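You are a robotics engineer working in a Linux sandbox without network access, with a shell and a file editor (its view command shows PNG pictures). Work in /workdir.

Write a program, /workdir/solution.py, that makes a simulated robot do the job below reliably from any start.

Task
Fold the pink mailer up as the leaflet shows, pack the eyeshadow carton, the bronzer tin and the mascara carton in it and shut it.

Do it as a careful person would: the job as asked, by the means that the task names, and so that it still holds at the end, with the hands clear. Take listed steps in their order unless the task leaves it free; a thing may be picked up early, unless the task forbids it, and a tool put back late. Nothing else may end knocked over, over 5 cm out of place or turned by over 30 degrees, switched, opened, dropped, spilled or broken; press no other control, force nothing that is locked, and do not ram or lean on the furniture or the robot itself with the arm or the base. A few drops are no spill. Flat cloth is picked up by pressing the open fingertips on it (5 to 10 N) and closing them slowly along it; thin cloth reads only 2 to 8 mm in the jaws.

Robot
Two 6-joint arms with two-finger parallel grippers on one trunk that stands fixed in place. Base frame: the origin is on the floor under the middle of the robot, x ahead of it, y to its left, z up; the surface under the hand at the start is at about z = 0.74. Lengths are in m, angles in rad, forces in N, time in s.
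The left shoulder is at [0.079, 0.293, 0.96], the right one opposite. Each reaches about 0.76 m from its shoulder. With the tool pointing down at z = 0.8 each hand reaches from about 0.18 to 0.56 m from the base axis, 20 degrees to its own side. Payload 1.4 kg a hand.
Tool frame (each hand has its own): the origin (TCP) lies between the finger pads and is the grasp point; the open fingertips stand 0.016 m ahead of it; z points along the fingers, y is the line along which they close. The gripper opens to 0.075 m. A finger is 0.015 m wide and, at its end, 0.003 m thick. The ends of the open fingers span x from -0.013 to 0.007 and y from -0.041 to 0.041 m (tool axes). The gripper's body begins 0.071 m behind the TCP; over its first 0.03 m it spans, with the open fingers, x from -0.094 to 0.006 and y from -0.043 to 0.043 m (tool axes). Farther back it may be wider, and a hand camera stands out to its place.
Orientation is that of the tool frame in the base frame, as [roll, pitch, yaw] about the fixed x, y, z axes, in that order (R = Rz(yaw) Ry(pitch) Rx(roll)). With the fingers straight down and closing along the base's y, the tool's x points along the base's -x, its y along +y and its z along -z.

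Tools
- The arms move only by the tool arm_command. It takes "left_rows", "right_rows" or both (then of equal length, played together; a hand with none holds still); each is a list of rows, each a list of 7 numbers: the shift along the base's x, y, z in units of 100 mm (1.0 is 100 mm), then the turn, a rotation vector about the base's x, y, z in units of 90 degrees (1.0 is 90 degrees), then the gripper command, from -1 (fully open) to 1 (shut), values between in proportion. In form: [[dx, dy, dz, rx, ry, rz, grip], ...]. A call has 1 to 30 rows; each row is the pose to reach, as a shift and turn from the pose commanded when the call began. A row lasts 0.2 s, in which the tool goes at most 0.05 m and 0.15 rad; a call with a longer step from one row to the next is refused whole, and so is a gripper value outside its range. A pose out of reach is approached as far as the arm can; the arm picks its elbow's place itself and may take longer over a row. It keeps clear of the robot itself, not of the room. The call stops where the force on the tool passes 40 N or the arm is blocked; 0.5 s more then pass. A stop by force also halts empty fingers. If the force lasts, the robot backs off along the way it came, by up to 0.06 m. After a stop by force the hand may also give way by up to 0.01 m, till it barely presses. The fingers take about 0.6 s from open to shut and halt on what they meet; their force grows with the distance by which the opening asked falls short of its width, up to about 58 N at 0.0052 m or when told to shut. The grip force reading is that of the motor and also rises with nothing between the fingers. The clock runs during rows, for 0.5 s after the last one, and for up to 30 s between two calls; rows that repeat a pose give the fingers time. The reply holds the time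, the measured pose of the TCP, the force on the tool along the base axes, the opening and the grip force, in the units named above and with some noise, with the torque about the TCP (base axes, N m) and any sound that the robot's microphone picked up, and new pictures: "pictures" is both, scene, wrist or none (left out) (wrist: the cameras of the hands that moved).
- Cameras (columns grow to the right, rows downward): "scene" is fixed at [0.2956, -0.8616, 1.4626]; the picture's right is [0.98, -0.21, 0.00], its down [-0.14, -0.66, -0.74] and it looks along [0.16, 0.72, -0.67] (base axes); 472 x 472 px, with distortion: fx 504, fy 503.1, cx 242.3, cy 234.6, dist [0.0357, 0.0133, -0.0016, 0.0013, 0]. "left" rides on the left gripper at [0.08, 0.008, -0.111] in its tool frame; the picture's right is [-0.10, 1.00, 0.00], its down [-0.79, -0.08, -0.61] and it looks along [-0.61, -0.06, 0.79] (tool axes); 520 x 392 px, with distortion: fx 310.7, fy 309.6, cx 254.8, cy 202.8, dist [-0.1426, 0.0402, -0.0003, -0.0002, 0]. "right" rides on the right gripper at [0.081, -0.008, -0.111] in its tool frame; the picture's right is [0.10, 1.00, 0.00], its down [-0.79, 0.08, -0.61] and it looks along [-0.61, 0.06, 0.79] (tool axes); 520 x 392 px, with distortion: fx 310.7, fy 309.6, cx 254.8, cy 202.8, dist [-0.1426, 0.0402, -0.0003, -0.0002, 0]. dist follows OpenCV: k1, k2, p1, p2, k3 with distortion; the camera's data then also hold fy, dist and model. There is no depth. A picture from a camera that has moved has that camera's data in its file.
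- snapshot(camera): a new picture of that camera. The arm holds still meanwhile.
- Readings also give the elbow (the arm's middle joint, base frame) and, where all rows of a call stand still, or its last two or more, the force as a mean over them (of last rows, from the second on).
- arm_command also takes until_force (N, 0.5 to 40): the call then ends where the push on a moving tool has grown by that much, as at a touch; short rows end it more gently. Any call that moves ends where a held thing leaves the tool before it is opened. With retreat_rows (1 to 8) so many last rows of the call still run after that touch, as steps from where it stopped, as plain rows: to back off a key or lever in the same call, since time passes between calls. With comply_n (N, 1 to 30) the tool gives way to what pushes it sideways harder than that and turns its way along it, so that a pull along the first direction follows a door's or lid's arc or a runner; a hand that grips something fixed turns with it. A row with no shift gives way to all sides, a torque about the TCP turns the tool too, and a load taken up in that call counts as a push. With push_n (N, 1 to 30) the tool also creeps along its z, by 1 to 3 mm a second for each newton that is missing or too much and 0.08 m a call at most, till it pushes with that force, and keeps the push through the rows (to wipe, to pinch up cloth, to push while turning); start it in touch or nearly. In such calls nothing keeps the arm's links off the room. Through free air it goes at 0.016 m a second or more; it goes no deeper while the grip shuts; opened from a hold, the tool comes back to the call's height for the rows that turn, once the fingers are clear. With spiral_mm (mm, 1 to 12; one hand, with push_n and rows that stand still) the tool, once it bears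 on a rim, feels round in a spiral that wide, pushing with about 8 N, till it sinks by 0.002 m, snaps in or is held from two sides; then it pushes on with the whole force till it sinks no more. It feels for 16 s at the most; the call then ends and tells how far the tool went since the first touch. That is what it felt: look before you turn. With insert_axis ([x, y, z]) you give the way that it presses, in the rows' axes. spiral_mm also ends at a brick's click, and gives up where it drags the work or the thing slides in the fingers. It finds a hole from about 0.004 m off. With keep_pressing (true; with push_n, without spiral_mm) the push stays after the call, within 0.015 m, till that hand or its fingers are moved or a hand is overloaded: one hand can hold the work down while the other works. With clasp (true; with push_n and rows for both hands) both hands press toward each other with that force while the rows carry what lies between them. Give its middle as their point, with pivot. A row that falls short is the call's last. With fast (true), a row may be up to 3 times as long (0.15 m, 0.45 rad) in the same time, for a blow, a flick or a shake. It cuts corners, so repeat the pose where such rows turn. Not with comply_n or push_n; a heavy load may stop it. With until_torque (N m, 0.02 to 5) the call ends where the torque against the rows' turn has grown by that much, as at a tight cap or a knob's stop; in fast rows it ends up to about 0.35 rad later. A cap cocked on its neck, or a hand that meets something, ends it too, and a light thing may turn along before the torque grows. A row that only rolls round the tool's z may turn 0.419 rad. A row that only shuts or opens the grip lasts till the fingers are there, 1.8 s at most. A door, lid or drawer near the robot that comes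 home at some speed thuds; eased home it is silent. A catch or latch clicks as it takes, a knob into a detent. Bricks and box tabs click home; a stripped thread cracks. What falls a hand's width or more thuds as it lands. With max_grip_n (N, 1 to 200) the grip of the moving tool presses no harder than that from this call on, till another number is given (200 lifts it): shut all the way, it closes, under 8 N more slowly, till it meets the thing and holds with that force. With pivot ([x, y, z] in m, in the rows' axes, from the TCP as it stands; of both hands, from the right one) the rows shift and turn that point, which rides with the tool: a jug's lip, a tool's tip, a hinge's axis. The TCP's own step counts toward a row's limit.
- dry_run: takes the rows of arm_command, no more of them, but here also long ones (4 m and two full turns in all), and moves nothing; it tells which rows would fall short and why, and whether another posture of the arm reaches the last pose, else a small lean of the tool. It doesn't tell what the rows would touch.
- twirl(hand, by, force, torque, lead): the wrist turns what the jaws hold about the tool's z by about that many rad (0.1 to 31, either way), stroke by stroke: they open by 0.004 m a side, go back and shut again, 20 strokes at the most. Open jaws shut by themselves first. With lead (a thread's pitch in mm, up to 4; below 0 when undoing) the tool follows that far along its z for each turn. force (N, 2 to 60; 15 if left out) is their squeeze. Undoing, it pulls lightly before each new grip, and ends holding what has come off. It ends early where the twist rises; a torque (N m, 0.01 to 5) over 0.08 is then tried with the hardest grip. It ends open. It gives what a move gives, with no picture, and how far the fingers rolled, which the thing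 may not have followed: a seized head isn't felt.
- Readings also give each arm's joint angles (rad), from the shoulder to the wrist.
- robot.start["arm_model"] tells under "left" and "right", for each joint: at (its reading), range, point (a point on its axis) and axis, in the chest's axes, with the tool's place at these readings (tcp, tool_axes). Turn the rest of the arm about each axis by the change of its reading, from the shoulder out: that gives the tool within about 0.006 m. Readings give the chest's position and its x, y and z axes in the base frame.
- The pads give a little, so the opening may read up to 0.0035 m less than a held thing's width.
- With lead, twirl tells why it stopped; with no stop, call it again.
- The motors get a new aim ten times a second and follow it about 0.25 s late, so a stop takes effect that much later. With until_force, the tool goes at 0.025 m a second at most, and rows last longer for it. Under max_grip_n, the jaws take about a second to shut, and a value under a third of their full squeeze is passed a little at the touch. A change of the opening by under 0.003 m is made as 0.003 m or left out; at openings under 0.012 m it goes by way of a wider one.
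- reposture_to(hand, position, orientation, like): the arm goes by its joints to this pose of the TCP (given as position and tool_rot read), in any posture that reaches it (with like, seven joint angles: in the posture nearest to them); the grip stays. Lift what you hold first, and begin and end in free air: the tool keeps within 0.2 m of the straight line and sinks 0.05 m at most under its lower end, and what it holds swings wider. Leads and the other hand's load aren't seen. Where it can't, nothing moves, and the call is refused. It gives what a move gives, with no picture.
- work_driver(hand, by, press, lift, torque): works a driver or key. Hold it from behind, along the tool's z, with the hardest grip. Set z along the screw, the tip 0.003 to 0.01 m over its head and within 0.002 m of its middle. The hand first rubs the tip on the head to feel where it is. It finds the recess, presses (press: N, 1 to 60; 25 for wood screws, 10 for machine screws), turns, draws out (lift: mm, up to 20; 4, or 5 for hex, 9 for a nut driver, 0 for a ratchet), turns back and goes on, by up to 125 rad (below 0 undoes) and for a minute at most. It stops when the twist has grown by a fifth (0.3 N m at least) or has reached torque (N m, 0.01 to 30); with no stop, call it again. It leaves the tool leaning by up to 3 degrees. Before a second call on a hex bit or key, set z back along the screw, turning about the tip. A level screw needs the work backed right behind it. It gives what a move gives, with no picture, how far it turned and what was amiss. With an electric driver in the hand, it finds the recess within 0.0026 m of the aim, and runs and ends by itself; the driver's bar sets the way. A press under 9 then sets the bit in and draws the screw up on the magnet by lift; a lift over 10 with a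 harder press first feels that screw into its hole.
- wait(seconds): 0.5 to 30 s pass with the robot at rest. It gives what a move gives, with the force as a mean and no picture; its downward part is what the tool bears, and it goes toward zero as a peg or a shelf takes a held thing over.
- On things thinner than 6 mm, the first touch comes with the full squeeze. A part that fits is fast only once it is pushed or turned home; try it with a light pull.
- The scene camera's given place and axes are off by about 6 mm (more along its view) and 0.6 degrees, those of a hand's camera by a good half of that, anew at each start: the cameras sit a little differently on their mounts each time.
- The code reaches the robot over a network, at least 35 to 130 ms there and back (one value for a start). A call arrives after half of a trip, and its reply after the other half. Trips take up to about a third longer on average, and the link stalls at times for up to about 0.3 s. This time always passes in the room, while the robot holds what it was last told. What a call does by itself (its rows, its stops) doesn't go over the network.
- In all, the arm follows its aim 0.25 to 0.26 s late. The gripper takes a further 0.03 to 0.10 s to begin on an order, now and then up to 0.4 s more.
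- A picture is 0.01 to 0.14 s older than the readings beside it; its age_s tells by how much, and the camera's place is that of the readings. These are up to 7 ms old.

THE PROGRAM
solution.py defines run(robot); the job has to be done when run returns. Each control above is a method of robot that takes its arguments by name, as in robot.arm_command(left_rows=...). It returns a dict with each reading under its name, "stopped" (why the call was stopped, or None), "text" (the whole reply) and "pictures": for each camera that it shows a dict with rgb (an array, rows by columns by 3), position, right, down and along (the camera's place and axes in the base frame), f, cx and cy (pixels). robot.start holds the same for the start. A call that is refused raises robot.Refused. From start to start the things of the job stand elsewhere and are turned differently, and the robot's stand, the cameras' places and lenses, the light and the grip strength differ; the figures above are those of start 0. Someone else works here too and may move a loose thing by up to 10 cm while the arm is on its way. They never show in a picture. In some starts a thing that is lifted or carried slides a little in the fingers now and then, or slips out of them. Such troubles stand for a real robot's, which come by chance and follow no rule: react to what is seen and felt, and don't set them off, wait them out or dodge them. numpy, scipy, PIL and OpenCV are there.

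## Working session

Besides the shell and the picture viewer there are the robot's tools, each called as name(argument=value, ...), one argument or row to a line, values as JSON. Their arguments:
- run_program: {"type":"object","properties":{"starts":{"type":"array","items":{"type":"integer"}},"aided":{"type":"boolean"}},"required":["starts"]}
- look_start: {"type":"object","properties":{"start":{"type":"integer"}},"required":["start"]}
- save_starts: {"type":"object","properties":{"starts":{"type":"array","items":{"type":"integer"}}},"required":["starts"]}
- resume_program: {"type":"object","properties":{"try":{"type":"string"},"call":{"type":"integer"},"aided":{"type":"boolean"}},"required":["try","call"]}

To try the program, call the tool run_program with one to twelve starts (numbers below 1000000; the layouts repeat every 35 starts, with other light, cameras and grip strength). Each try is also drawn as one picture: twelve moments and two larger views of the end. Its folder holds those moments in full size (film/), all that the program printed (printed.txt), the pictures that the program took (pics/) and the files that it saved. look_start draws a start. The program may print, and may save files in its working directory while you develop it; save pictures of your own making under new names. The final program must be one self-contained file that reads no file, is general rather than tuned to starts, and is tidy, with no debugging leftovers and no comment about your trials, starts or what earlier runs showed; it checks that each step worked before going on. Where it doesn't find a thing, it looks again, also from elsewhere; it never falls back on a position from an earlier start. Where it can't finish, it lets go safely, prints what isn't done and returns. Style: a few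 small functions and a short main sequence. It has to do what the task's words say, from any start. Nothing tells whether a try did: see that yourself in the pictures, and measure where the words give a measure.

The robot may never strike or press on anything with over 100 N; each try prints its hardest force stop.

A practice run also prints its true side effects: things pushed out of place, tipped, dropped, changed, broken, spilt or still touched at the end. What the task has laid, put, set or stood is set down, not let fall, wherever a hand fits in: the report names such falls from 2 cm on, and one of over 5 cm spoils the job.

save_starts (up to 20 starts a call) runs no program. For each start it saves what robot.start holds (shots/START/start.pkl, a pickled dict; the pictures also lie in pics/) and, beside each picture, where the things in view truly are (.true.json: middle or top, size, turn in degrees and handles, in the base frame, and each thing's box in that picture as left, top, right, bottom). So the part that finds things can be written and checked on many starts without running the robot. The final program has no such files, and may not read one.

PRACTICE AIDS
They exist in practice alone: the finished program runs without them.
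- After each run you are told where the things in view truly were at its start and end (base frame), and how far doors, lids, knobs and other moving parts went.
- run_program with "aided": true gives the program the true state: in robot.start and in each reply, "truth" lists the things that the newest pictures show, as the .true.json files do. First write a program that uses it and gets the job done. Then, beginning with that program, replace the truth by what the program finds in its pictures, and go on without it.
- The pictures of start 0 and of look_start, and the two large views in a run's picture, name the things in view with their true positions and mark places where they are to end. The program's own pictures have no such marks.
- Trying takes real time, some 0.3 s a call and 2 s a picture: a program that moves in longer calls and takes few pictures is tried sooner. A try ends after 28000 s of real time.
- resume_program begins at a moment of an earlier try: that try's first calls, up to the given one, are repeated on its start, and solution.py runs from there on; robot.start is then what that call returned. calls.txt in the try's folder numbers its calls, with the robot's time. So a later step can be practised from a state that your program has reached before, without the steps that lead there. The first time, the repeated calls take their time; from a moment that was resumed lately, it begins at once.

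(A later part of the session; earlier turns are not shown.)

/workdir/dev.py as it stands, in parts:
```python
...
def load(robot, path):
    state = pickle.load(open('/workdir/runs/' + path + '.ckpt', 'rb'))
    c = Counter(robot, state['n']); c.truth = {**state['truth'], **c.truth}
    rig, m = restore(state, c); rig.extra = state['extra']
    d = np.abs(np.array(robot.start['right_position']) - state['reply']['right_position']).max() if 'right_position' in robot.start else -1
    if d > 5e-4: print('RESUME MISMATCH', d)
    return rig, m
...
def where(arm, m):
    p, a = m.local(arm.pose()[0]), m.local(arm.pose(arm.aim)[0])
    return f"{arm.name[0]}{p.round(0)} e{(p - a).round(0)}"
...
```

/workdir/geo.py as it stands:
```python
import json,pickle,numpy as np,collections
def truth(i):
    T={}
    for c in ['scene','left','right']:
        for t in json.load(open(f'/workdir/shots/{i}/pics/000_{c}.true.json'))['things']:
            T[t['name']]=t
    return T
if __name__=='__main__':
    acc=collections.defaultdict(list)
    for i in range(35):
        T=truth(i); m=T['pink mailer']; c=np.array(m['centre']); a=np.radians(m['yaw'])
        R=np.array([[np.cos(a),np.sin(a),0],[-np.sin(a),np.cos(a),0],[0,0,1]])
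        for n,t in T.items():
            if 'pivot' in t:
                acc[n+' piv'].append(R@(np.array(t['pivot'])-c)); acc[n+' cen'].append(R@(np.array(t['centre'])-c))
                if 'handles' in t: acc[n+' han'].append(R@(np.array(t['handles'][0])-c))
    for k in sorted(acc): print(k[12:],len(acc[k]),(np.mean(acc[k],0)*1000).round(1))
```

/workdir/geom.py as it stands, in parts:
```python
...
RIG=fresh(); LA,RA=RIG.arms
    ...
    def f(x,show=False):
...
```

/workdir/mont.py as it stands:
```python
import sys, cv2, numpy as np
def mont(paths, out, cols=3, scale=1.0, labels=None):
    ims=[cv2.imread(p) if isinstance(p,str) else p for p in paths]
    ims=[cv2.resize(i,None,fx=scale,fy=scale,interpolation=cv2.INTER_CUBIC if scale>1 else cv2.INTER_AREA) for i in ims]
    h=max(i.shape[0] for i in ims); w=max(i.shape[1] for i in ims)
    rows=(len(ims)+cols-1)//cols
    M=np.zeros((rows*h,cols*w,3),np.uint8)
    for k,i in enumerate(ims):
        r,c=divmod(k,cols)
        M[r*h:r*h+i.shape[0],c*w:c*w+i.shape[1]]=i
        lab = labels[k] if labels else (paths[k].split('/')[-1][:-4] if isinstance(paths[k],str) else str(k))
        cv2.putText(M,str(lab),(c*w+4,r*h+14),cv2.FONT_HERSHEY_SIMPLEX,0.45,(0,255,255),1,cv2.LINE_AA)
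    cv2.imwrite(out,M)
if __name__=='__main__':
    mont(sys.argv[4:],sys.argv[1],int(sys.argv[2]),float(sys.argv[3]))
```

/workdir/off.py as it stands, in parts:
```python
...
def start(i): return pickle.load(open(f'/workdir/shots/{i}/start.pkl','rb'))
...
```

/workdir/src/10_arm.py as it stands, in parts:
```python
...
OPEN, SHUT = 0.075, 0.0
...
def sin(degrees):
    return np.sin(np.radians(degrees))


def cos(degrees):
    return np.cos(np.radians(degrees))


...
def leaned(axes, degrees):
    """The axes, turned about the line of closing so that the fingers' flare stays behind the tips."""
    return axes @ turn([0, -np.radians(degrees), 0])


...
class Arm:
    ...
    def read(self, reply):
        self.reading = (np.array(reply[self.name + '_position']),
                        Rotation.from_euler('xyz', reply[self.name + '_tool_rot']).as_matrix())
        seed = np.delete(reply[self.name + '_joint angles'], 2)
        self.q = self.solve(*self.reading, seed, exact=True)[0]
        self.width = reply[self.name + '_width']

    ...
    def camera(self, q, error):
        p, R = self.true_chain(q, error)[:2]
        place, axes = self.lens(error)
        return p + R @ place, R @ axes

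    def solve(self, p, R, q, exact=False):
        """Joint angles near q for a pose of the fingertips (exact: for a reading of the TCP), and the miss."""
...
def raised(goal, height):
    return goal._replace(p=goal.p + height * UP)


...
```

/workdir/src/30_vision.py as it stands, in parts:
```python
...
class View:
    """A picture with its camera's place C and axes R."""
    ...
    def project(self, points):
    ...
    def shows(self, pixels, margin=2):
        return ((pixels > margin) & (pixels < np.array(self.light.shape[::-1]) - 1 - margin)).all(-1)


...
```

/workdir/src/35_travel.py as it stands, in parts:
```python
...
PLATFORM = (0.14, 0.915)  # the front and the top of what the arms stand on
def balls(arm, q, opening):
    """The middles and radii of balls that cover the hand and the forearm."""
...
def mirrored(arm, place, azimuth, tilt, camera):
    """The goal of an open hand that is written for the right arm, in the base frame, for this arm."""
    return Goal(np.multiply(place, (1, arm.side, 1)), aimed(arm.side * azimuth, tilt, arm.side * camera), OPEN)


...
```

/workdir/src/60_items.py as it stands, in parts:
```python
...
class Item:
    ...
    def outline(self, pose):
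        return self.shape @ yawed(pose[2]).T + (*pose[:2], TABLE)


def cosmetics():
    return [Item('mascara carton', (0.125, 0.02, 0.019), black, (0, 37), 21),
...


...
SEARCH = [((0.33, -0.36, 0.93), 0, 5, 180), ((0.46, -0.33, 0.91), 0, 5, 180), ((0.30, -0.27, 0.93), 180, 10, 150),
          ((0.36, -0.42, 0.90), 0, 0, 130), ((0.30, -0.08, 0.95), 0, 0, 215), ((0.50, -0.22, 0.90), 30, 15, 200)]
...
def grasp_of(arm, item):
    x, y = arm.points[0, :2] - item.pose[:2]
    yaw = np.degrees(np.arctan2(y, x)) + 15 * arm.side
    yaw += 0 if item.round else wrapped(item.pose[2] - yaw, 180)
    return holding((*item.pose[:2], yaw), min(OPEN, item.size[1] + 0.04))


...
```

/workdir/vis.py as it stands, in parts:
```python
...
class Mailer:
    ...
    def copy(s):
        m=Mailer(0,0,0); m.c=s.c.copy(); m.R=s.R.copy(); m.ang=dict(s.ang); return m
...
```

```bash
cd /workdir; cat src/60_items.py src/70_lid.py src/90_main.py dev.py
```

```text
# ------------------------------------------------------------------------------ the cosmetics

def teal(view):
    return (view.of_table(view.red) - view.red) / 0.7


def orange(view):
    return np.minimum(view.red - view.of_table(view.red), view.yellow - view.of_table(view.yellow) + 0.15) / 0.45


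def black(view):
    warmth = view.red + view.yellow
    return (np.log(view.of_table(view.light) / view.light) + np.clip(view.of_table(warmth) - warmth, 0, 0.3)) / 1.4


class Item:
    """A thing to pack: its size in m, its colour, and its place in the mailer with the fingers' tilt toward the back wall."""

    def __init__(self, name, size, colour, berth, tilt):
        self.name, self.size, self.colour, self.berth, self.tilt = name, np.array(size), colour, berth, tilt
        self.round = size[0] == size[1]
        rim = np.array([(cos(angle), sin(angle), 0) for angle in range(0, 360, 15)])
        rim /= 1 if self.round else np.abs(rim).max(1)[:, None]
        self.shape = np.vstack([rim / 2, rim / 2 + UP]) * size
        self.pose = None  # x, y and the turn of its long side

    def outline(self, pose):
        return self.shape @ yawed(pose[2]).T + (*pose[:2], TABLE)


def cosmetics():
    return [Item('mascara carton', (0.125, 0.02, 0.019), black, (0, 37), 21),
            Item('eyeshadow carton', (0.078, 0.052, 0.016), teal, (32, -9), -2),
            Item('bronzer tin', (0.054, 0.054, 0.016), orange, (-46, -9), -2)]


def patches(view, item):
    """The outlines of the compact patches of the item's colour."""
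    likeness = item.colour(view)
    for level in (0.3, 0.42, 0.55, 0.7, 0.85):
        mask = cv2.morphologyEx((likeness > level).astype(np.uint8), cv2.MORPH_CLOSE, np.ones((3, 3), np.uint8))
        for contour in cv2.findContours(mask, cv2.RETR_EXTERNAL, cv2.CHAIN_APPROX_SIMPLE)[0]:
            area = cv2.contourArea(contour)
            if area > max(150, 0.75 * cv2.contourArea(cv2.convexHull(contour))) and view.shows(contour[:, 0]).all():
                yield contour[:, 0]


def sight(view, item):
    """The pose at which the item's silhouette matches a patch in the view, or None."""
    ways = np.array([(cos(angle), sin(angle)) for angle in range(0, 360, 15)]).T
    best = (0.0022, None)
    for patch in patches(view, item):
        flat = view.on_plane(patch, TABLE + item.size[2] / 2)
        middle, sides, angle = cv2.minAreaRect(flat[:, :2].astype(np.float32))
        if not 0.8 < max(sides) / item.size[0] < 1.7:
            continue
        scale, extent = np.linalg.norm(flat[0] - view.C) / view.f[0], (patch @ ways).max(0) + 0.5

        def misfit(x):
            return np.r_[(view.project(item.outline(x[:3])) @ ways).max(0) + x[3] - extent, 2.5 * x[3]]

        for yaw in (angle, angle + 90):
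            found = least_squares(misfit, (*middle, yaw, 0), x_scale=(0.001, 0.001, 1, 1), max_nfev=15)
            best = min(best, (scale * np.sqrt(np.mean(found.fun ** 2)), found.x[:3]), key=lambda each: each[0])
    log_sight(view, item, best)
    return best[1]


# from where an open hand looks for things, as written for the right arm
SEARCH = [((0.33, -0.36, 0.93), 0, 5, 180), ((0.46, -0.33, 0.91), 0, 5, 180), ((0.30, -0.27, 0.93), 180, 10, 150),
          ((0.36, -0.42, 0.90), 0, 0, 130), ((0.30, -0.08, 0.95), 0, 0, 215), ((0.50, -0.22, 0.90), 30, 15, 200)]


def find_items(rig, mailer, items):
    """Looks over both sides of the table till the items are found. Returns points of what else lies there."""
    cloth = []
    for item in items:
        item.pose = None
    for pose in SEARCH:
        for arm in rig.arms:
            if any(item.pose is None for item in items):
                park(rig, mailer, rig.other(arm))
                travel(rig, arm, mailer, mirrored(arm, *pose), rest=1)
                view = rig.view(arm)
                cloth.append(GRID[from_above(view, view.red - view.yellow > 0.75, TABLE + 0.01) > 0.9])
                for item in items:
                    item.pose = sight(view, item) if item.pose is None else item.pose
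    for item in items:
        if item.pose is None:
            raise Trouble(f'the {item.name} is not found')
    return np.vstack(cloth)


def holding(pose, opening):
    """The goal of fingertips that hold an item on the table, with the camera toward the item's turn."""
    ahead = np.array([cos(pose[2]), sin(pose[2]), 0])
    return Goal((*pose[:2], TABLE + 0.004) - 0.002 * ahead, leaned(facing(-UP, ahead), 18), opening)


def grasp_of(arm, item):
    x, y = arm.points[0, :2] - item.pose[:2]
    yaw = np.degrees(np.arctan2(y, x)) + 15 * arm.side
    yaw += 0 if item.round else wrapped(item.pose[2] - yaw, 180)
    return holding((*item.pose[:2], yaw), min(OPEN, item.size[1] + 0.04))


def pick(rig, mailer, item):
    """Looks at the item closely, feels for the table beside it and lifts it a little. Returns the arm that holds it."""
    arm = rig.left if item.pose[1] > 0 else rig.right
    park(rig, mailer, rig.other(arm))
    for _ in range(3):
        travel(rig, arm, mailer, raised(grasp_of(arm, item), 0.1)._replace(opening=OPEN), rest=1)
        before, item.pose = item.pose, sight(rig.view(arm), item)
        if item.pose is None:
            raise Trouble(f'the {item.name} is no longer there')
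        if np.linalg.norm(item.pose[:2] - before[:2]) < 0.02:
            break
    grasp = grasp_of(arm, item)
    rig.move({arm: [raised(grasp, 0.035), grasp, raised(grasp, -0.004)._replace(push=-4 * UP)]}, step=0.012, rest=1)
    height = arm.pose()[0][2] - TABLE
    if height > 0.011:
        raise Trouble(f'a finger has landed on the {item.name}')
    grasp = raised(grasp, height)
    rig.move({arm: [grasp]})
    rig.move({arm: [grasp._replace(opening=SHUT)]}, rest=10, max_grip_n=9)
    rig.move({arm: [raised(grasp, 0.025)._replace(opening=SHUT)]}, rest=1)
    tr(rig, f'picked {item.name} w{arm.width * 1000:.1f} h{height * 1000:.1f}')
    if abs(arm.width - item.size[1]) > 0.006:
        raise Trouble(f'the {item.name} is not in the fingers')
    arm.load = item.size[0] / 2
    return arm


def set_down(rig, arm, item, goal):
    """Lowers the held item till it rests, and takes the hand straight up."""
    rig.move({arm: [raised(goal, 0.02)]})
    rig.move({arm: [raised(goal, -0.002)._replace(push=-3 * UP)]}, step=0.006, rest=1)
    if abs(arm.width - item.size[1]) > 0.006:
        raise Trouble(f'the {item.name} has slipped out')
    loose = raised(goal, arm.pose()[0][2] - goal.p[2])._replace(opening=arm.width + 0.007)
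    tr(rig, f'set {item.name} w{arm.width * 1000:.1f} e{((arm.pose()[0] - goal.p) * 1000).round()}')
    rig.move({arm: [loose._replace(opening=SHUT), loose]}, rest=3)
    arm.load = 0
    rig.move({arm: [raised(loose, 0.025), raised(loose, 0.1)]}, step=0.012)


def gap_to(points, item, pose):
    return points.query(item.outline(pose)[:, :2])[0].min()


def shift_item(rig, mailer, item, needed, others):
    """Moves an item to the nearest bit of table that is neither needed nor taken."""
    x, y = item.pose[:2]
    others = cKDTree(others)
    spots = [(a, b * np.sign(y), 180) for a in np.arange(0.34, 0.53, 0.01) for b in np.arange(0.3, 0.52, 0.01)]
    spot = min(spots, key=lambda pose: np.hypot(pose[0] - x, pose[1] - y) + 20 * max(0.032 - gap_to(needed, item, pose), 0)
               + 10 * max(0.04 - gap_to(others, item, pose), 0))
    set_down(rig, pick(rig, mailer, item), item, holding(spot, SHUT))


def make_room(rig, mailer, items, foot):
    """Moves aside those items that would be in the way of the blank or of the hands."""
    lanes = GRID[(np.abs(GRID[..., 0] - 0.42) < 0.07) & (np.abs(GRID[..., 1]) < 0.315)]
    sweep = drag_way(mailer, flat_spot(foot), foot) + [mailer.laid(*HOME), mailer.laid(*WIDE)]
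    needed = cKDTree(np.vstack([lanes] + [each.surface()[::3, :2] for each in sweep]))
    for _ in range(8):
        cloth = find_items(rig, mailer, items)
        item = min(items, key=lambda item: gap_to(needed, item, item.pose))
        tr(rig, 'items ' + ' '.join(str((i.pose * (1000, 1000, 1)).round()) for i in items))
        if gap_to(needed, item, item.pose) > 0.016:
            return look(rig, mailer)
        try:
            shift_item(rig, mailer, item, needed, np.vstack([cloth] + [i.outline(i.pose)[:, :2] for i in items if i is not item]))
        except Trouble as trouble:
            tr(rig, f'TROUBLE {trouble}')
            withdraw(rig)
    raise Trouble(f'the {item.name} stays in the way')


def is_packed(rig, arm, mailer, item):
    """Looks into the mailer from above."""
    over = holding((*mailer.world((item.berth[0] - 25 * arm.side, -16, 0))[:2], mailer.yaw + 90 - 90 * arm.side), OPEN)
    rig.move({arm: [raised(over, 0.11)._replace(opening=arm.opening), raised(over, 0.11)]}, rest=2)
    view = rig.view(arm)
    found = [mailer.local(view.on_plane(patch, TABLE + item.size[2]).mean(0)) for patch in patches(view, item)]
    log_sight(view, item, (0, None))
    tr(rig, f'inside {item.name} {np.round(found).tolist()}')
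    return any(abs(u) < 75 and abs(v) < 50 for u, v, _ in found)


def put_in(rig, mailer, item):
    find_items(rig, mailer, [item])
    arm = pick(rig, mailer, item)
    goal = holding((*mailer.world((*item.berth, 0))[:2], mailer.yaw + 90 - 90 * arm.side), SHUT)
    goal = raised(goal, CARD / 1000 + item.size[1] / 2 * abs(sin(item.tilt)))._replace(R=turn(mailer.R[:, 0] * np.radians(item.tilt)) @ goal.R)
    rig.move({arm: [raised(Goal(*arm.pose()), 0.04)]})
    travel(rig, arm, mailer, aside(mailer, goal, (0, -25 - item.berth[1], 125)))
    rig.move({arm: [raised(goal, 0.085)]})
    set_down(rig, arm, item, goal)
    item.packed = is_packed(rig, arm, mailer, item)


def pack(rig, mailer, item):
    item.packed = False
    persist(rig, mailer, lambda: put_in(rig, mailer, item), lambda: item.packed, spot=HOME)


# ------------------------------------------------------------------------------ the lid

def hold_box(rig, arm, mailer):
    """The other hand pinches the front wall and presses the box down by it."""
    holder = rig.other(arm)
    loose = place(mailer, (39 * holder.side, -56.5, 36), leaned(sided(holder, 0, 0, 0), 38), 0.03)
    travel(rig, holder, mailer, raised(loose, 0.07), max_grip_n=30)
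    rig.move({holder: [loose]})
    rig.move({holder: [loose._replace(opening=SHUT)]}, rest=5)
    hold = loose._replace(opening=SHUT, push=-12 * UP)
    rig.move({holder: [hold]})
    return hold


def leave_box(rig, holder, hold):
    loose = Goal(hold.p, hold.R, 0.03)
    rig.move({holder: [loose._replace(opening=SHUT), loose]}, rest=2)
    rig.move({holder: [loose._replace(p=loose.p - 0.03 * loose.R[:, 2] + 0.03 * UP)]})


WING_AIMS = ((0, 180, 59, 273), (45, 185, 59, 278), (95, 165, 58, 255), (150, 139, 70, 236))


def fold_wing(rig, arm, mailer):
    name = arm.name + ' wing'

    def goal(angle, force=0, gap=0):
        give = {name: angle, 'lid': mailer.fold['lid'] + 2 * force * cos(angle)}
        return behind(mailer, give, name, (131 * arm.side, 174), sided(arm, *between(angle, WING_AIMS)), force, gap)

    hold = hold_box(rig, arm, mailer)
    first = goal(min(mailer.fold[name], 60), 0, 16)
    travel(rig, arm, mailer, aside(mailer, first, (45 * arm.side, 0, 20)), max_grip_n=30)
    push_along(rig, arm, [first] + [goal(angle, 2.4) for angle in np.linspace(mailer.fold[name], 152, 9)], hold)
    tr(rig, name + ' ' + where(arm, mailer))
    rig.wait(8)
    path = [goal(angle) for angle in (125, 105, 85, 70)]
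    push_along(rig, arm, path + [aside(mailer, path[-1], (60 * arm.side, 0, 20))], hold)
    mailer.fold[name] = 90
    leave_box(rig, rig.other(arm), hold)


def fold_flap(rig, arm, mailer):
    """Takes the tuck flap by its corner and bends it forward, while the lid leans back a little."""
    def goal(lid, flap, opening=SHUT, back=0):
        R, t = (each[NAMES.index('flap')] for each in mailer.folded({'lid': lid, 'flap': flap}).frames())
        axes = facing(R @ (-arm.side * sin(48), -cos(48), 0), R @ (arm.side * cos(48), -sin(48), 0))
        return Goal(t + R @ (25 * arm.side, 273, 0) / 1000 - back * axes[:, 2], axes, opening)

    hold = hold_box(rig, arm, mailer)
    lid, flap = mailer.fold['lid'], mailer.fold['flap']
    travel(rig, arm, mailer, goal(lid, flap, 0.05, 0.07), max_grip_n=25)
    rig.move({arm: [goal(lid, flap, 0.05)]})
    rig.move({arm: [goal(lid, flap)]}, rest=5)
    rig.move({arm: [goal(min(78 - angle, -angle / 8), angle) for angle in np.linspace(flap, 104, 5)[1:]]})
    tr(rig, f'flap bent {arm.width * 1000:.1f} ' + where(arm, mailer))
    rig.wait(8)
    rig.move({arm: [goal(-12, 80), goal(-4, 60)]})
    rig.move({arm: [goal(-4, 60, 0.03)]}, rest=2)
    rig.move({arm: [goal(-4, 60, 0.03, 0.06)]})
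    mailer.fold.update(lid=-4, flap=57)
    leave_box(rig, rig.other(arm), hold)


def fold_lid_edges(rig, mailer):
    for arm in rig.arms:
        name = arm.name + ' wing'
        persist(rig, mailer, lambda: fold_wing(rig, arm, mailer), lambda: mailer.fold[name] > 83, [name], HOME)
    persist(rig, mailer, lambda: fold_flap(rig, rig.right, mailer), lambda: mailer.fold['flap'] > 45, ['lid', 'flap'], HOME)


# as the lid comes down: its angle, the flap's, the fingers' tilt toward the back, and the rear fingertip's gap to the lid
TUCK = ((0, 56, 8, 16), (8, 80, 5, 12), (16, 102, 2, 5), (27, 116, 2, 0), (40, 120, 10, 0), (52, 120, 22, 0), (65, 118, 33, 0))
# and from there on: the lid's angle, the fingers' tilt, their opening and the force
DOWN = ((69, 20, 0.05, 4), (72, 0, 0.06, 5), (80, -3, 0.065, 7), (90, -3, 0.065, 12))


def tilted(arm, mailer, tilt):
    """The line from the front fingertip to the rear one, and the hand's axes."""
    across = mailer.R @ (0, cos(tilt), sin(tilt))
    return across, leaned(facing(np.cross(across, mailer.R[:, 0]), arm.side * mailer.R[:, 0]), 25)


def over_corner(arm, mailer, lid, flap, tilt, gap):
    """The goal of two fingertips that straddle the corner between lid and flap."""
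    bent, (across, axes) = mailer.folded({'lid': lid, 'flap': flap}), tilted(arm, mailer, tilt)
    front, normal = bent.on('flap', (-35 * arm.side, 277, -2)), bent.frames()[0][NAMES.index('lid'), :, 2]
    opening = (bent.on('lid', (0, 237, -2 - gap)) - front) @ normal / (across @ normal)
    return Goal(front + across * opening / 2, axes, opening, -3 * UP)


def on_lid(arm, mailer, lid, tilt, opening, force):
    across, axes = tilted(arm, mailer, tilt)
    rear = mailer.folded({'lid': lid}).on('lid', (-35 * arm.side, 205, -2))
    return Goal(rear - across * opening / 2, axes, opening, -force * UP)


def shut_lid(rig, arm, mailer):
    """Pinches the flap in and brings the lid down with it, while the other hand backs the box."""
    other, lid = rig.other(arm), mailer.fold['lid']
    stop = place(mailer, (62 * other.side, 62, 22), sided(other, 199, 59, 288))
    away = [aside(mailer, stop, (0, 9, 0)), aside(mailer, stop, (45 * other.side, 22, 12))]
    travel(rig, other, mailer, away[1])
    rig.move({other: [away[0], stop]})
    path = [over_corner(arm, mailer, max(angle, lid + 2 * k), *rest) for k, (angle, *rest) in enumerate(TUCK) if lid < 55]
    path += [on_lid(arm, mailer, *knot) for knot in DOWN]
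    travel(rig, arm, mailer, aside(mailer, path[0], (0, 0, 25)), max_grip_n=30)
    rig.move({arm: path}, step=0.008)
    tr(rig, 'lid down ' + where(arm, mailer))
    rig.wait(10)
    rig.move({arm: [aside(mailer, path[-1], (0, 0, height)) for height in (2, 70)]})
    mailer.fold.update(lid=90, flap=90)
    rig.move({other: away})


def shut(rig, mailer):
    persist(rig, mailer, lambda: shut_lid(rig, rig.right, mailer), lambda: mailer.fold['lid'] > 86, ['lid'], HOME)


# ------------------------------------------------------------------------------ the job

def steps(rig, mailer, items, foot):
    return [('making room for the blank', lambda: make_room(rig, mailer, items, foot)),
            ('the front wall', lambda: raise_front(rig, mailer, foot)),
            ('the back wall', lambda: raise_back(rig, mailer, foot)),
            ('the ears', lambda: turn_ears_in(rig, mailer)),
            ('the outer side walls', lambda: raise_sides(rig, mailer)),
            ('the inner side walls', lambda: lock_sides(rig, mailer)),
            *((f'packing the {item.name}', lambda item=item: pack(rig, mailer, item)) for item in items),
            ("the lid's wings and flap", lambda: fold_lid_edges(rig, mailer)),
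            ('shutting the lid', lambda: shut(rig, mailer))]


def run(robot):
    rig, todo = Rig(robot), [('the whole job', None)]
    try:
        mailer, foot = calibrate(rig)
        todo = steps(rig, mailer, cosmetics(), foot)
        while todo:
            todo[0][1]()
            todo.pop(0)
        print('The mailer is folded, packed and shut.')
    except Trouble as trouble:
        withdraw(rig)
        print(f'Stopped, as {trouble}. Not done: ' + ', '.join(name for name, _ in todo) + '.')


# ---- development harness (not part of the final program)
import pickle, os, time
np.set_printoptions(suppress=True, linewidth=200)
class Counter:
    def __init__(s, robot, n=0):
        s.r, s.n, s.start, s.Refused, s.truth = robot, n, robot.start, robot.Refused, {}
        s.note(robot.start)
    def note(s, r):
        for t in (r.get('truth') or []) if isinstance(r, dict) else []:
            s.truth[t['name'].replace('pink mailer ', '')] = dict(t, n=s.n)
    def __getattr__(s, name):
        f = getattr(s.r, name)
        def call(**kw):
            s.n += 1
            r = f(**kw); s.note(r)
            return r
        return call
def pack_state(o):
    if isinstance(o, Arm): return ('Arm', o.name)
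    return o
DEV = dict(frame=None)
def save(rig, mailer, tag, **extra):
    state = dict(n=rig.robot.n, arms={a.name: dict(vars(a)) for a in rig.arms}, mailer=dict(vars(mailer)), extra=extra, truth=rig.robot.truth, reply=dict(rig.reply, pictures={}), dev=DEV)
    pickle.dump(state, open(f'{tag}.ckpt', 'wb')); print(f'[{tag} call {rig.robot.n} t={rig.reply["time"]:.0f}]')
def restore(state, robot=None):
    rig = Rig.__new__(Rig); rig.robot = robot
    for n in ('left', 'right'):
        a = Arm.__new__(Arm); vars(a).update(state['arms'][n]); setattr(rig, n, a)
        a.load=getattr(a,'load',0)
    rig.arms = (rig.left, rig.right); rig.reply = state['reply']; rig.clicks = 0; DEV.update(state.get('dev', {}))
    m = Mailer(0, 0, 0); vars(m).update(state['mailer'])
    return rig, m
def load(robot, path):
    state = pickle.load(open('/workdir/runs/' + path + '.ckpt', 'rb'))
    c = Counter(robot, state['n']); c.truth = {**state['truth'], **c.truth}
    rig, m = restore(state, c); rig.extra = state['extra']
    d = np.abs(np.array(robot.start['right_position']) - state['reply']['right_position']).max() if 'right_position' in robot.start else -1
    if d > 5e-4: print('RESUME MISMATCH', d)
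    return rig, m
def short(n): return ''.join(w[0].upper() for w in n.split()) if ' ' in n else n
SHOWN = {}
LOGF = open('log.txt', 'w') if __name__ != 'solution' and 'Fake' not in globals() and not os.getcwd().startswith('/workdir/tmp') and os.getcwd() != '/workdir' else open(os.devnull, 'w')
def say(*a):
    print(*a, file=LOGF, flush=True)
def changes(rig):
    T = rig.robot.truth; m = T.get('pink mailer'); out = []
    now = {'': (m['centre'][0] * 1000, m['centre'][1] * 1000, m['centre'][2] * 1000 - 741, m['yaw'], m['tilt'])} if m else {}
    now.update({short(n): (t['now'],) for n, t in sorted(T.items()) if 'now' in t})
    now.update({n[:4]: (*np.multiply(t['centre'], 1000) - (0, 0, 740), t['yaw'], t['tilt']) for n, t in T.items() if 'carton' in n or 'tin' in n})
        if np.abs(np.subtract(v, SHOWN.get(k, 0))).max() > 1.6: SHOWN[k] = v; out.append((k + '=' if k else '@') + ','.join(f'{x:.0f}' for x in v))
    return ' '.join(out)
def tr(rig, tag=''):
    say(f'{rig.robot.n}', tag, changes(rig))
    if tag.startswith('TROUBLE'): print(rig.robot.n, tag[:110])
def where(arm, m):
    p, a = m.local(arm.pose()[0]), m.local(arm.pose(arm.aim)[0])
    return f"{arm.name[0]}{p.round(0)} e{(p - a).round(0)}"
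def slim(v): return dict(rgb=cv2.imencode('.png', v.rgb)[1], C=v.C.copy(), R=v.R.copy(), f=v.f, middle=v.middle, dist=v.dist, pivot=v.pivot.copy(), joints=getattr(v, 'joints', None))
def log_look(rig, m, views, creases):
    pickle.dump(dict(views=[slim(v) for v in views], mailer=copy.deepcopy(vars(m)), creases=list(creases), truth=copy.deepcopy(rig.robot.truth), n=rig.robot.n, frame=DEV['frame']), open(f'look{rig.robot.n:04d}.pkl', 'wb'))
def log_sight(view, item, best):
    DEV['k'] = DEV.get('k', 0) + 1
    pickle.dump(dict(views=[slim(view)], item=item.name, best=best), open(f'sight{DEV["k"]:03d}.pkl', 'wb'))
def log_survey(rig, m, sightings):
    t = rig.robot.truth.get('pink mailer')
    if t: DEV['frame'] = (np.array(t['centre'][:2]) - m.centre[:2], t['yaw'] - m.yaw); say('frame', DEV['frame'])
    pickle.dump(dict(views=[slim(s['view']) for s in sightings], mailer=vars(m)), open('survey.pkl', 'wb'))
def errors_of(m, T, n, frame):
    t = T.get('pink mailer'); out = []
    if t and frame: out = ['err %.0f,%.0f,%.1f' % (*(m.centre[:2] + frame[0] - t['centre'][:2]) * 1000, wrapped(m.yaw - t['yaw']))]
    for name in NAMES[1:]:
        t = T.get(tname(name))
        if t and n - t['n'] < 3 and abs(m.fold[name] - t['now']) > 3.5: out.append(f"{short(tname(name))}:{m.fold[name]:.0f}/{t['now']:.0f}")
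    return ' '.join(out)
def report(rig, m):
    tr(rig, '== %.0f,%.0f,%.0f ' % (*m.centre[:2] * 1000, m.yaw) + (errors_of(m, rig.robot.truth, rig.robot.n, DEV['frame']) if DEV['frame'] else ' '.join(f'{short(k)}={m.fold[k]:.0f}' for k in sorted(m.loose))) + ' |')
def go(robot, resume=None, last=99):
    "the job from a checkpoint on, with a checkpoint after each step"
    if resume:
        rig, m = load(robot, resume); k, foot = rig.extra['k'], rig.extra['foot']
    else:
        rig = Rig(Counter(robot)); m, foot = calibrate(rig); k = 0; say('foot', foot); save(rig, m, 's0', k=0, foot=foot)
    for i, (name, step) in enumerate(steps(rig, m, cosmetics(), foot)):
        if k <= i <= last:
            say('#', name)
            try: step()
            except Trouble as t: print('FAILED', name, t); say('FAILED', t); withdraw(rig); return
            save(rig, m, f's{i + 1}', k=i + 1, foot=foot)
    print('DONE')
class Fake:
    "an ideal robot, for checking code and reach offline"
    class Refused(Exception): pass
    def __init__(s, rig):
        s.rig, s.n, s.truth, s.t = rig, 0, __import__('collections').defaultdict(lambda: dict(now=0)), 0; s.cmd = {a.name: a.commanded for a in rig.arms}; s.w = {a.name: a.width for a in rig.arms}; s.trace = []
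    def arm_command(s, **kw):
        s.n += 1; r = dict(s.rig.reply, stopped=None, text=''); n = 0
        for a in s.rig.arms:
            rows = kw.get(a.name + '_rows')
            if rows:
                n = len(rows); X = np.vstack([np.zeros(7), rows]); st = np.linalg.norm(np.diff(X[:, :3], axis=0), axis=1).max() / 10
                an = max(np.linalg.norm(turn_of(turn(b[3:6] * np.pi / 2) @ turn(c[3:6] * np.pi / 2).T)) for b, c in zip(X, X[1:]))
                if st > .05 or an > .15: print('STEP', st, an)
                p, R = a.chain(a.aim)[:2]; r[a.name + '_position'] = p; r[a.name + '_tool_rot'] = Rotation.from_matrix(R).as_euler('xyz')
                r[a.name + '_joint angles'] = np.insert(a.aim, 2, 0); r[a.name + '_width'] = a.opening or getattr(s,'grip',0)
        s.t += n * .2 + .5; r['time'] = s.t
        return r
    def wait(s, seconds): return s.rig.reply
    def reposture_to(s, **k): return s.rig.reply
    def snapshot(s, camera): return pickle.load(open('/workdir/shots/0/start.pkl', 'rb'))
_way = Arm.way_to
def way_checked(self, goal, count):
    out = _way(self, goal, count); p, R = self.pose(self.aim); e = np.linalg.norm(p - goal.p); an = np.degrees(np.linalg.norm(turn_of(R @ goal.R.T)))
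    if e > .004 or an > 1.5: (print if isinstance(DEV.get('fake'), int) else say)(f'IK {self.name} {e * 1000:.0f}mm {an:.0f}deg', goal.p.round(3), self.aim.round(2))
    return out
Arm.way_to = way_checked
OFFSET = np.array([-0.0125, -0.0005, 0])
def tname(n): return {'front': 'front wall', 'back': 'back wall', 'flap': 'tuck flap'}.get(n, n.replace(' wing', ' lid wing'))
def force(a):
    p,R,P,A=a.chain(a.q); J=np.cross(A,p+R@TIP-P); W=1/(a.FRICTION*a.STIFFNESS)
    return np.linalg.lstsq(J*W[:,None],(a.sent-a.q)/a.FRICTION,rcond=None)[0]
def heard(rig): return str([t for t in rig.reply['text'].split('\n') if not re.match('(time|left|right|chest)', t)] + [k for k in rig.reply if not re.match('(time|left|right|chest|text|stopped|pictures|truth)', k)])
def tab(rig, arm):
    T=rig.robot.truth; a,b,c=[T.get(arm.name+' '+k,dict(now=0))['now'] for k in ('outer wall','wall top','inner wall')]
    return f"w{arm.width*1000:.1f} a{a:.1f} b{b:.1f} u{98.3+71.1*cos(a)+6.7*cos(a+b)+72*cos(a+b+c):.1f} z{71.1*sin(a)+6.7*sin(a+b)+72*sin(a+b+c):.1f} c{rig.clicks}"
```

```bash
cd /workdir; cat off.py; cat dry.py; cat sv.py; cat runs/062_start0/log.txt; ls runs/062_start19
```

```text
import glob
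for _f in sorted(glob.glob('/workdir/src/[1-9]*.py'))+['/workdir/dev.py']: exec(compile(open(_f).read(),_f,'exec'))
from mont import mont
from geo import truth
def start(i): return pickle.load(open(f'/workdir/shots/{i}/start.pkl','rb'))
def draw(m,view,sc=2,reach=3):
    im=cv2.resize(view.rgb[...,::-1].copy(),None,fx=sc,fy=sc,interpolation=cv2.INTER_CUBIC); o=match_edges(view,m,reach)
    for uv,g,c in zip(o['pixel'],agreeing(o),o['card']):
        cv2.circle(im,tuple(np.round(((uv+.5)*sc-.5)*16).astype(int)),int(8*sc),((0,255,0) if not c else (255,255,0)) if g else (0,0,255),-1,cv2.LINE_AA,4)
    return im
def unslim(d):
    v=View(dict(rgb=cv2.imdecode(d['rgb'],1),position=d['C'],right=d['R'][:,0],down=d['R'][:,1],along=d['R'][:,2],f=d['f'][0],fy=d['f'][1],cx=d['middle'][0],cy=d['middle'][1],dist=d['dist']))
    v.pivot,v.joints=d['pivot'],d['joints']; return v
def loadlook(path):
    e=pickle.load(open(path,'rb')); m=Mailer(0,0,0); vars(m).update(e.get('mailer',{})); return [unslim(d) for d in e['views']],m,e
# runs steps against the ideal robot, with clearance warnings: python3 dry.py foot first last
import sys,os
exec(open('/workdir/geom.py').read()); os.chdir('/workdir/tmp'); DEV['fake']=1
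def tr(rig,s=''):
    if s.startswith('TROUBLE'): print(s); raise SystemExit
def track(*a): pass
def report(*a): pass
def log_look(*a): pass
def log_sight(*a): pass
_behind=behind; FOLDS={}
def behind(m,folds,*a,**k):
    g=_behind(m,folds,*a,**k); FOLDS[tuple(g.p[:2].round(5))]=folds; return g
_move=Rig.move
def move(self,paths,*aa,**kw):
    import inspect; fr=inspect.stack()[1]; worst={}; N=copy.deepcopy(M)
    if fr.function=='push_along': fr=inspect.stack()[2]
    for k in range(max(map(len,paths.values()))):
        items=[]
        for a in self.arms:
            b=copy.copy(a); g=Goal(*paths[a][min(k,len(paths[a])-1)]) if a in paths else Goal(*a.pose(a.aim),a.opening,a.push); items.append((b,g,a.aim))
        for b,g,q in items:
            if b.name in [a.name for a in paths]: N.fold.update(FOLDS.get(tuple(g.p[:2].round(5)),{}))
        for key,v in clearances(N,items)[0].items(): worst[key]=min(worst.get(key,1e3),v)
    s=brief({k:v for k,v in worst.items() if ALL or any(w in k for w in ('plat','lim','hands','link','table'))},LIM)
    if s: print(f'{fr.function}:{fr.lineno}',s)
    return _move(self,paths,*aa,**kw)
_fw=free_way
def free_way(arm,end,room,**k):
    import inspect; t=time.time(); w=_fw(arm,end,room,**k); fr=inspect.stack()[2]; t=time.time()-t
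    if t>1 or room(end).min()<0: print(f'travel {fr.function}:{fr.lineno} {t:.1f}s end room {room(end).min()*1000:.0f} ball {room(end).argmin()}')
    return w
press_home=lambda *a: None
POS={'mascara carton':(.4,-.37,float(os.environ.get('YAW',0))),'eyeshadow carton':(.34,.40,float(os.environ.get('YAW',0))),'bronzer tin':(.6,.35,0)}
def sight(view,item): RIG.robot.grip=item.size[1]; return np.array(POS[item.name])
def is_packed(rig,arm,m,item,f=is_packed): f(rig,arm,m,item); rig.robot.grip=0; return True
Rig.move=move; LIM=int(os.environ.get("LIM",3)); ALL=int(os.environ.get("ALL",0))
foot,first,last=float(sys.argv[1]),int(sys.argv[2]),int(sys.argv[3])
RIG.robot=Fake(RIG); M=Mailer(*[float(x) for x in os.environ.get('AT','.38,0,-90').split(',')])
E=[n for n in NAMES if 'ear' in n]; S=[n for n in NAMES if 'wall' in n]
for k,f in ((2,dict(front=86)),(3,dict(back=88)),(4,dict.fromkeys(E,90)),(5,{'left outer wall':20,'right outer wall':20}),(6,dict.fromkeys(S,90)),(10,{'left wing':90,'right wing':90,'flap':56})):
    if first>=k: M.fold.update(f)
park(RIG,M)
for i,(name,step) in enumerate(steps(RIG,M,cosmetics(),foot)):
    if first<=i<=last: print('#',name); step()
print('dry ok',RIG.robot.n,'calls',RIG.robot.t,'s')
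# montage of logged views: python3 sv.py run glob [cols scale]
import sys; exec(open('/workdir/off.py').read())
fs=[f for g in sys.argv[2].split(',') for f in sorted(glob.glob(f'runs/{sys.argv[1]}/{g}.pkl'))]; ims=[]; labs=[]
for f in fs:
    vs,m,e=loadlook(f)
    if 'creases' in e: track(m,vs,e['creases']); print(f[-8:-4],'%.0f,%.0f,%.1f'%(*m.centre[:2]*1000,m.yaw),errors_of(m,e['truth'],e['n'],e['frame']),{short(k):round(m.fold[k]) for k in m.loose})
    for v in vs:
        ims.append(draw(m,v,1) if 'creases' in e else v.rgb[...,::-1]); labs.append(f.split('/')[-1][:-4]+' '+str(e.get('item',''))[:4]+(' %.1f'%(e['best'][0]*1000) if 'best' in e else ''))
mont(ims,'tmp/a.png',int(sys.argv[3]) if len(sys.argv)>3 else 3,float(sys.argv[4]) if len(sys.argv)>4 else .8,labs)
53 misfit [3 3 2 2 1 3 3 1 2 3 2 2 2 2 1 2 2 3 2 1 1 2] @478,-37,0,-151,0 eyes=379,263,8,55,0 bron=537,270,8,6,0 masc=432,-478,9,160,0
frame (array([0.00696207, 0.01156524]), np.float64(0.6206457984272333))
foot 0.8440000000000009
# making room for the blank
58 items [ 418. -487.  158.] [380. 251.  55.] [536. 255. 171.] 
65 picked eyeshadow carton w51.2 h1.9 eyes=378,263,32,55,0
67 set eyeshadow carton w51.2 e[-6. -1.  4.] eyes=367,381,8,1,0
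74 items [ 418. -488.  158.] [370. 369. 180.] [536. 255.  66.] 
77 == 470,-48,-151 err -1,1,-0.5 | 
# the front wall
85 == 407,4,-135 err 1,2,-1.0 | @413,14,1,-134,0
92 == 401,5,-132 err 1,1,-1.3 | @407,15,1,-131,0
99 == 395,5,-130 err 0,2,-1.0 | @402,15,1,-129,0
106 == 392,5,-128 err 1,1,-1.5 | @398,15,1,-127,0
113 == 389,5,-127 err 1,2,-1.2 | @395,14,1,-126,0
120 == 387,5,-126 err 1,2,-1.2 | @393,14,1,-125,0
127 == 385,4,-125 err 1,2,-1.3 | @391,14,1,-124,0
FAILED it has not worked in several tries
calls.txt
film
film.png
log.txt
pics
printed.txt
s0.ckpt
sight001.pkl
sight002.pkl
sight003.pkl
sight004.pkl
sight005.pkl
sight006.pkl
sight007.pkl
sight008.pkl
sight009.pkl
sight010.pkl
sight011.pkl
sight012.pkl
sight013.pkl
sight014.pkl
sight015.pkl
sight016.pkl
sight017.pkl
sight018.pkl
solution.py
survey.pkl
```

View /workdir/start0/pics/000_left.png

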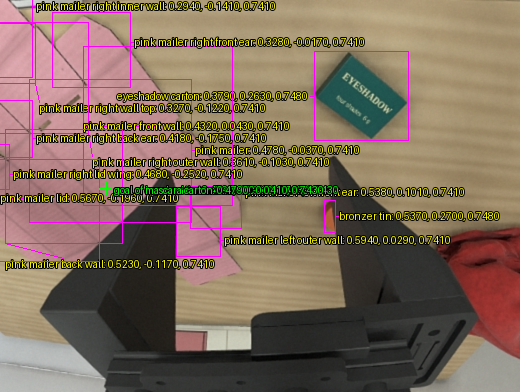

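```bash
cd /workdir; cat geom.py | head -20; cat > tmp/cover.py <<'E'
exec(open('/workdir/geom.py').read())
import json
rng=np.random.default_rng(0)
S=start(0); its=cosmetics()
# finger mask per hand: dark in most start pictures
masks={}
for n in ('left','right'):
    d=np.mean([View(start(i)['pictures'][n]).light<70 for i in range(0,35,2)],0)>.6
    masks[n]=cv2.dilate(d.astype(np.uint8),np.ones((13,13),np.uint8))>0
cases=[]
for i in range(35):
    T={t['name']:t for f in glob.glob(f'/workdir/shots/{i}/**/*.true.json',recursive=True) for t in (lambda j: j if isinstance(j,list) else j.get('things',j))(json.load(open(f)))}
    for it in its:
        if it.name in T:
            c=T[it.name]['centre']; cases.append((it,(c[0],c[1],T[it.name]['yaw']),3))
            for k in range(3):
                a=rng.uniform(0,360); r=rng.uniform(.03,.1); p=(c[0]+r*cos(a),c[1]+r*sin(a),rng.uniform(0,180))
                if p[0]>.2: cases.append((it,p,1))
print(len(cases))
def covered(pose):
    out=np.zeros(len(cases),bool)
    for arm in RIG.arms:
        g=mirrored(arm,*pose)
        q,miss=min((arm.solve(g.p,g.R,s) for s in [np.r_[.5*arm.side,.6,1.4,.8,1.57,r] for r in (0,-1.5,1.5)]),key=lambda f:f[1])
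        if miss>.001 or (np.minimum(q-arm.range[:,0],arm.range[:,1]-q)<.12).any(): return None
        at,rad=balls(arm,q,OPEN); x,y,z=at.T
        if (np.hypot(np.maximum(x-PLATFORM[0],0),np.maximum(z-PLATFORM[1],0))-rad).min()<.025: return None
        v=View(S['pictures'][arm.name]) if arm.name not in V else V[arm.name]; V[arm.name]=v; v.C,v.R=arm.camera(q,arm.error)
        px=v.project(OUT.reshape(-1,3)).reshape(len(cases),-1,2); ok=v.shows(px,8).all(1)
        pi=np.clip(px,0,(519,391)).astype(int); ok&=~masks[arm.name][pi[...,1],pi[...,0]].any(1)
        d=OUT.mean(1)-v.C; ok&=(np.linalg.norm(d,axis=1)<.55)&(-d[:,2]/np.linalg.norm(d,axis=1)>.62)
        out|=ok
    return out
V={}; OUT=np.array([it.outline(p) for it,p,_ in cases]); W=np.array([w for *_,w in cases],float)
for p in SEARCH: c=covered(p); print(p,None if c is None else round(W@c/W.sum(),2))
C=[]
for k in range(1500):
    p=((round(rng.uniform(.24,.5),2),round(rng.uniform(-.45,-.15),2),round(rng.uniform(.92,1.06),2)),int(rng.choice(range(0,360,30))),int(rng.choice([0,10,20,30])),int(rng.choice(range(90,271,15))))
    c=covered(p)
    if c is not None: C.append((p,c))
left=W.copy()
for k in range(7):
    p,c=max(C,key=lambda e:left@e[1]); print(p,round(W@c/W.sum(),2),round(left@c/W.sum(),3)); left=left*np.where(c,.05,1)
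E
python3 tmp/cover.py
```

```text
exec(open('/workdir/off.py').read())
from scipy.spatial import cKDTree
def _box(x,y,z,s=9):
    g=[np.linspace(a,b,max(2,int((b-a)/s)+2)) for a,b in (x,y,z)]; P=np.stack(np.meshgrid(*g),-1).reshape(-1,3)
    return P[((P==[x[0],y[0],z[0]])|(P==[x[1],y[1],z[1]])).any(1)]
def _finger():
    P=[]
    for d in (0,4,8,13,19,26,33,40,47,54,60,66,72,80,88,98):
        x0=np.interp(d,[0,46,59,66,72],[-5,-44,-59,-74,-92]); t=np.interp(d,[0,20,40,60,88],[2,5.5,10,18,27])
        for x in np.linspace(x0,5.5,max(2,int((5.5-x0)/8)+2)):
            P+=[(x,0,-d),(x,t,-d)]
        P+=[(x0,t/2,-d),(5.5,t/2,-d)]
    return np.array(P)
FING=_finger()
_a=np.linspace(0,2*np.pi,16,endpoint=False)
BODY=np.vstack([_box((-95,6),(-44,44),(-116,-84)),[(-45+30*np.cos(a),30*np.sin(a),z) for a in _a for z in np.arange(-120,-215,-10)],_box((-15,70),(-8,8),(-141,-129)),_box((62,102),(-25,25),(-152,-112))])
def cloud(a,q,w,true=True):
    p,R,P,A=a.true_chain(q+a.sag(q),a.error) if true else a.chain(q)
    if not true: p=p+R@TIP
    F=FING+(0,w*500,0); H=np.vstack([F,F*(1,-1,1),BODY])
419
((0.33, -0.36, 0.93), 0, 5, 180) 0.59
((0.46, -0.33, 0.91), 0, 5, 180) 0.27
((0.3, -0.27, 0.93), 180, 10, 150) 0.48
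((0.36, -0.42, 0.9), 0, 0, 130) 0.38
((0.3, -0.08, 0.95), 0, 0, 215) 0.13
((0.5, -0.22, 0.9), 30, 15, 200) 0.07
((0.32, -0.26, 0.99), 0, 10, 105) 0.75 0.746
((0.31, -0.44, 0.96), 0, 0, 180) 0.62 0.214
((0.25, -0.39, 0.96), 300, 0, 180) 0.61 0.07
((0.27, -0.43, 0.97), 270, 10, 225) 0.55 0.017
((0.36, -0.44, 0.97), 150, 0, 210) 0.67 0.004
((0.32, -0.34, 0.97), 150, 0, 225) 0.62 0.001
((0.31, -0.34, 1.03), 330, 20, 90) 0.33 0.001
```

```bash
cd /workdir; cat > tmp/hover.py <<'E'
exec(open('/workdir/tmp/cover.py').read().split('cases=[]')[0])
arm=RIG.left; v=View(S['pictures']['left']); dist=cv2.distanceTransform((~masks['left']).astype(np.uint8),cv2.DIST_L2,3)
for it in its:
    it.pose=np.array([.4,.35,180.])
    for h,back in ((.1,0),(.1,.02),(.1,.04),(.13,0),(.13,.02),(.13,-.02),(.1,-.02)):
        g=raised(grasp_of(arm,it),h); g=g._replace(p=g.p+back*np.array([1,0,0]))
        q,miss=arm.solve(g.p,g.R,np.r_[.5*arm.side,.6,1.4,.8,1.57,0]); v.C,v.R=arm.camera(q,arm.error)
        px=v.project(it.outline(it.pose)); pi=np.clip(px,0,(519,391)).astype(int)
        print(it.name,h,back,'rows',px[:,1].min().round(),px[:,1].max().round(),'finger gap',dist[pi[:,1],pi[:,0]].min().round())
E
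python3 tmp/hover.py
```

```text
mascara carton 0.1 0 rows -62.0 131.0 finger gap 72.0
mascara carton 0.1 0.02 rows -110.0 112.0 finger gap 82.0
mascara carton 0.1 0.04 rows -10000.0 89.0 finger gap 97.0
mascara carton 0.13 0 rows -75.0 107.0 finger gap 85.0
mascara carton 0.13 0.02 rows -120.0 88.0 finger gap 98.0
mascara carton 0.13 -0.02 rows -39.0 125.0 finger gap 75.0
mascara carton 0.1 -0.02 rows -23.0 149.0 finger gap 64.0
eyeshadow carton 0.1 0 rows -20.0 108.0 finger gap 73.0
eyeshadow carton 0.1 0.02 rows -58.0 85.0 finger gap 96.0
eyeshadow carton 0.1 0.04 rows -106.0 60.0 finger gap 120.0
eyeshadow carton 0.13 0 rows -36.0 84.0 finger gap 98.0
eyeshadow carton 0.13 0.02 rows -72.0 62.0 finger gap 120.0
eyeshadow carton 0.13 -0.02 rows -5.0 104.0 finger gap 77.0
eyeshadow carton 0.1 -0.02 rows 14.0 128.0 finger gap 57.0
bronzer tin 0.1 0 rows 5.0 92.0 finger gap 96.0
bronzer tin 0.1 0.02 rows -29.0 67.0 finger gap 121.0
bronzer tin 0.1 0.04 rows -69.0 40.0 finger gap 145.0
bronzer tin 0.13 0 rows -13.0 68.0 finger gap 119.0
bronzer tin 0.13 0.02 rows -45.0 45.0 finger gap 144.0
bronzer tin 0.13 -0.02 rows 15.0 89.0 finger gap 96.0
bronzer tin 0.1 -0.02 rows 35.0 113.0 finger gap 74.0
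```

```bash
cd /workdir; cat > tmp/hover.py <<'E'
exec(open('/workdir/tmp/cover.py').read().split('cases=[]')[0])
arm=RIG.left; v=View(S['pictures']['left']); dist=cv2.distanceTransform((~masks['left']).astype(np.uint8),cv2.DIST_L2,3)
for it in its:
    it.pose=np.array([.4,.35,180.])
    for h,back,lean in ((.12,0,0),(.12,-.02,0),(.14,-.02,0),(.14,-.04,0),(.14,0,-8),(.12,-.06,18),(.14,-.07,18)):
        g=raised(grasp_of(arm,it),h); g=g._replace(p=g.p+back*np.array([1,0,0]),R=leaned(g.R,lean-18))
        q,miss=arm.solve(g.p,g.R,np.r_[.5*arm.side,.6,1.4,.8,1.57,0]); v.C,v.R=arm.camera(q,arm.error)
        px=v.project(it.outline(it.pose)); pi=np.clip(px,0,(519,391)).astype(int)
        print(it.name,h,back,lean,'rows',px[:,1].min().round(),px[:,1].max().round(),'finger gap',dist[pi[:,1],pi[:,0]].min().round())
E
python3 tmp/hover.py
```

```text
mascara carton 0.12 0 0 rows -5.0 161.0 finger gap 58.0
mascara carton 0.12 -0.02 0 rows 25.0 180.0 finger gap 55.0
mascara carton 0.14 -0.02 0 rows 22.0 168.0 finger gap 57.0
mascara carton 0.14 -0.04 0 rows 48.0 185.0 finger gap 55.0
mascara carton 0.14 0 -8 rows 24.0 173.0 finger gap 55.0
mascara carton 0.12 -0.06 18 rows 27.0 162.0 finger gap 57.0
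mascara carton 0.14 -0.07 18 rows 28.0 154.0 finger gap 61.0
eyeshadow carton 0.12 0 0 rows 28.0 137.0 finger gap 53.0
eyeshadow carton 0.12 -0.02 0 rows 55.0 157.0 finger gap 43.0
eyeshadow carton 0.14 -0.02 0 rows 50.0 147.0 finger gap 49.0
eyeshadow carton 0.14 -0.04 0 rows 74.0 165.0 finger gap 42.0
eyeshadow carton 0.14 0 -8 rows 52.0 150.0 finger gap 47.0
eyeshadow carton 0.12 -0.06 18 rows 54.0 145.0 finger gap 51.0
eyeshadow carton 0.14 -0.07 18 rows 53.0 138.0 finger gap 56.0
bronzer tin 0.12 0 0 rows 48.0 121.0 finger gap 72.0
bronzer tin 0.12 -0.02 0 rows 73.0 142.0 finger gap 56.0
bronzer tin 0.14 -0.02 0 rows 67.0 132.0 finger gap 63.0
bronzer tin 0.14 -0.04 0 rows 89.0 151.0 finger gap 50.0
bronzer tin 0.14 0 -8 rows 70.0 135.0 finger gap 64.0
bronzer tin 0.12 -0.06 18 rows 70.0 133.0 finger gap 57.0
bronzer tin 0.14 -0.07 18 rows 67.0 126.0 finger gap 60.0
```

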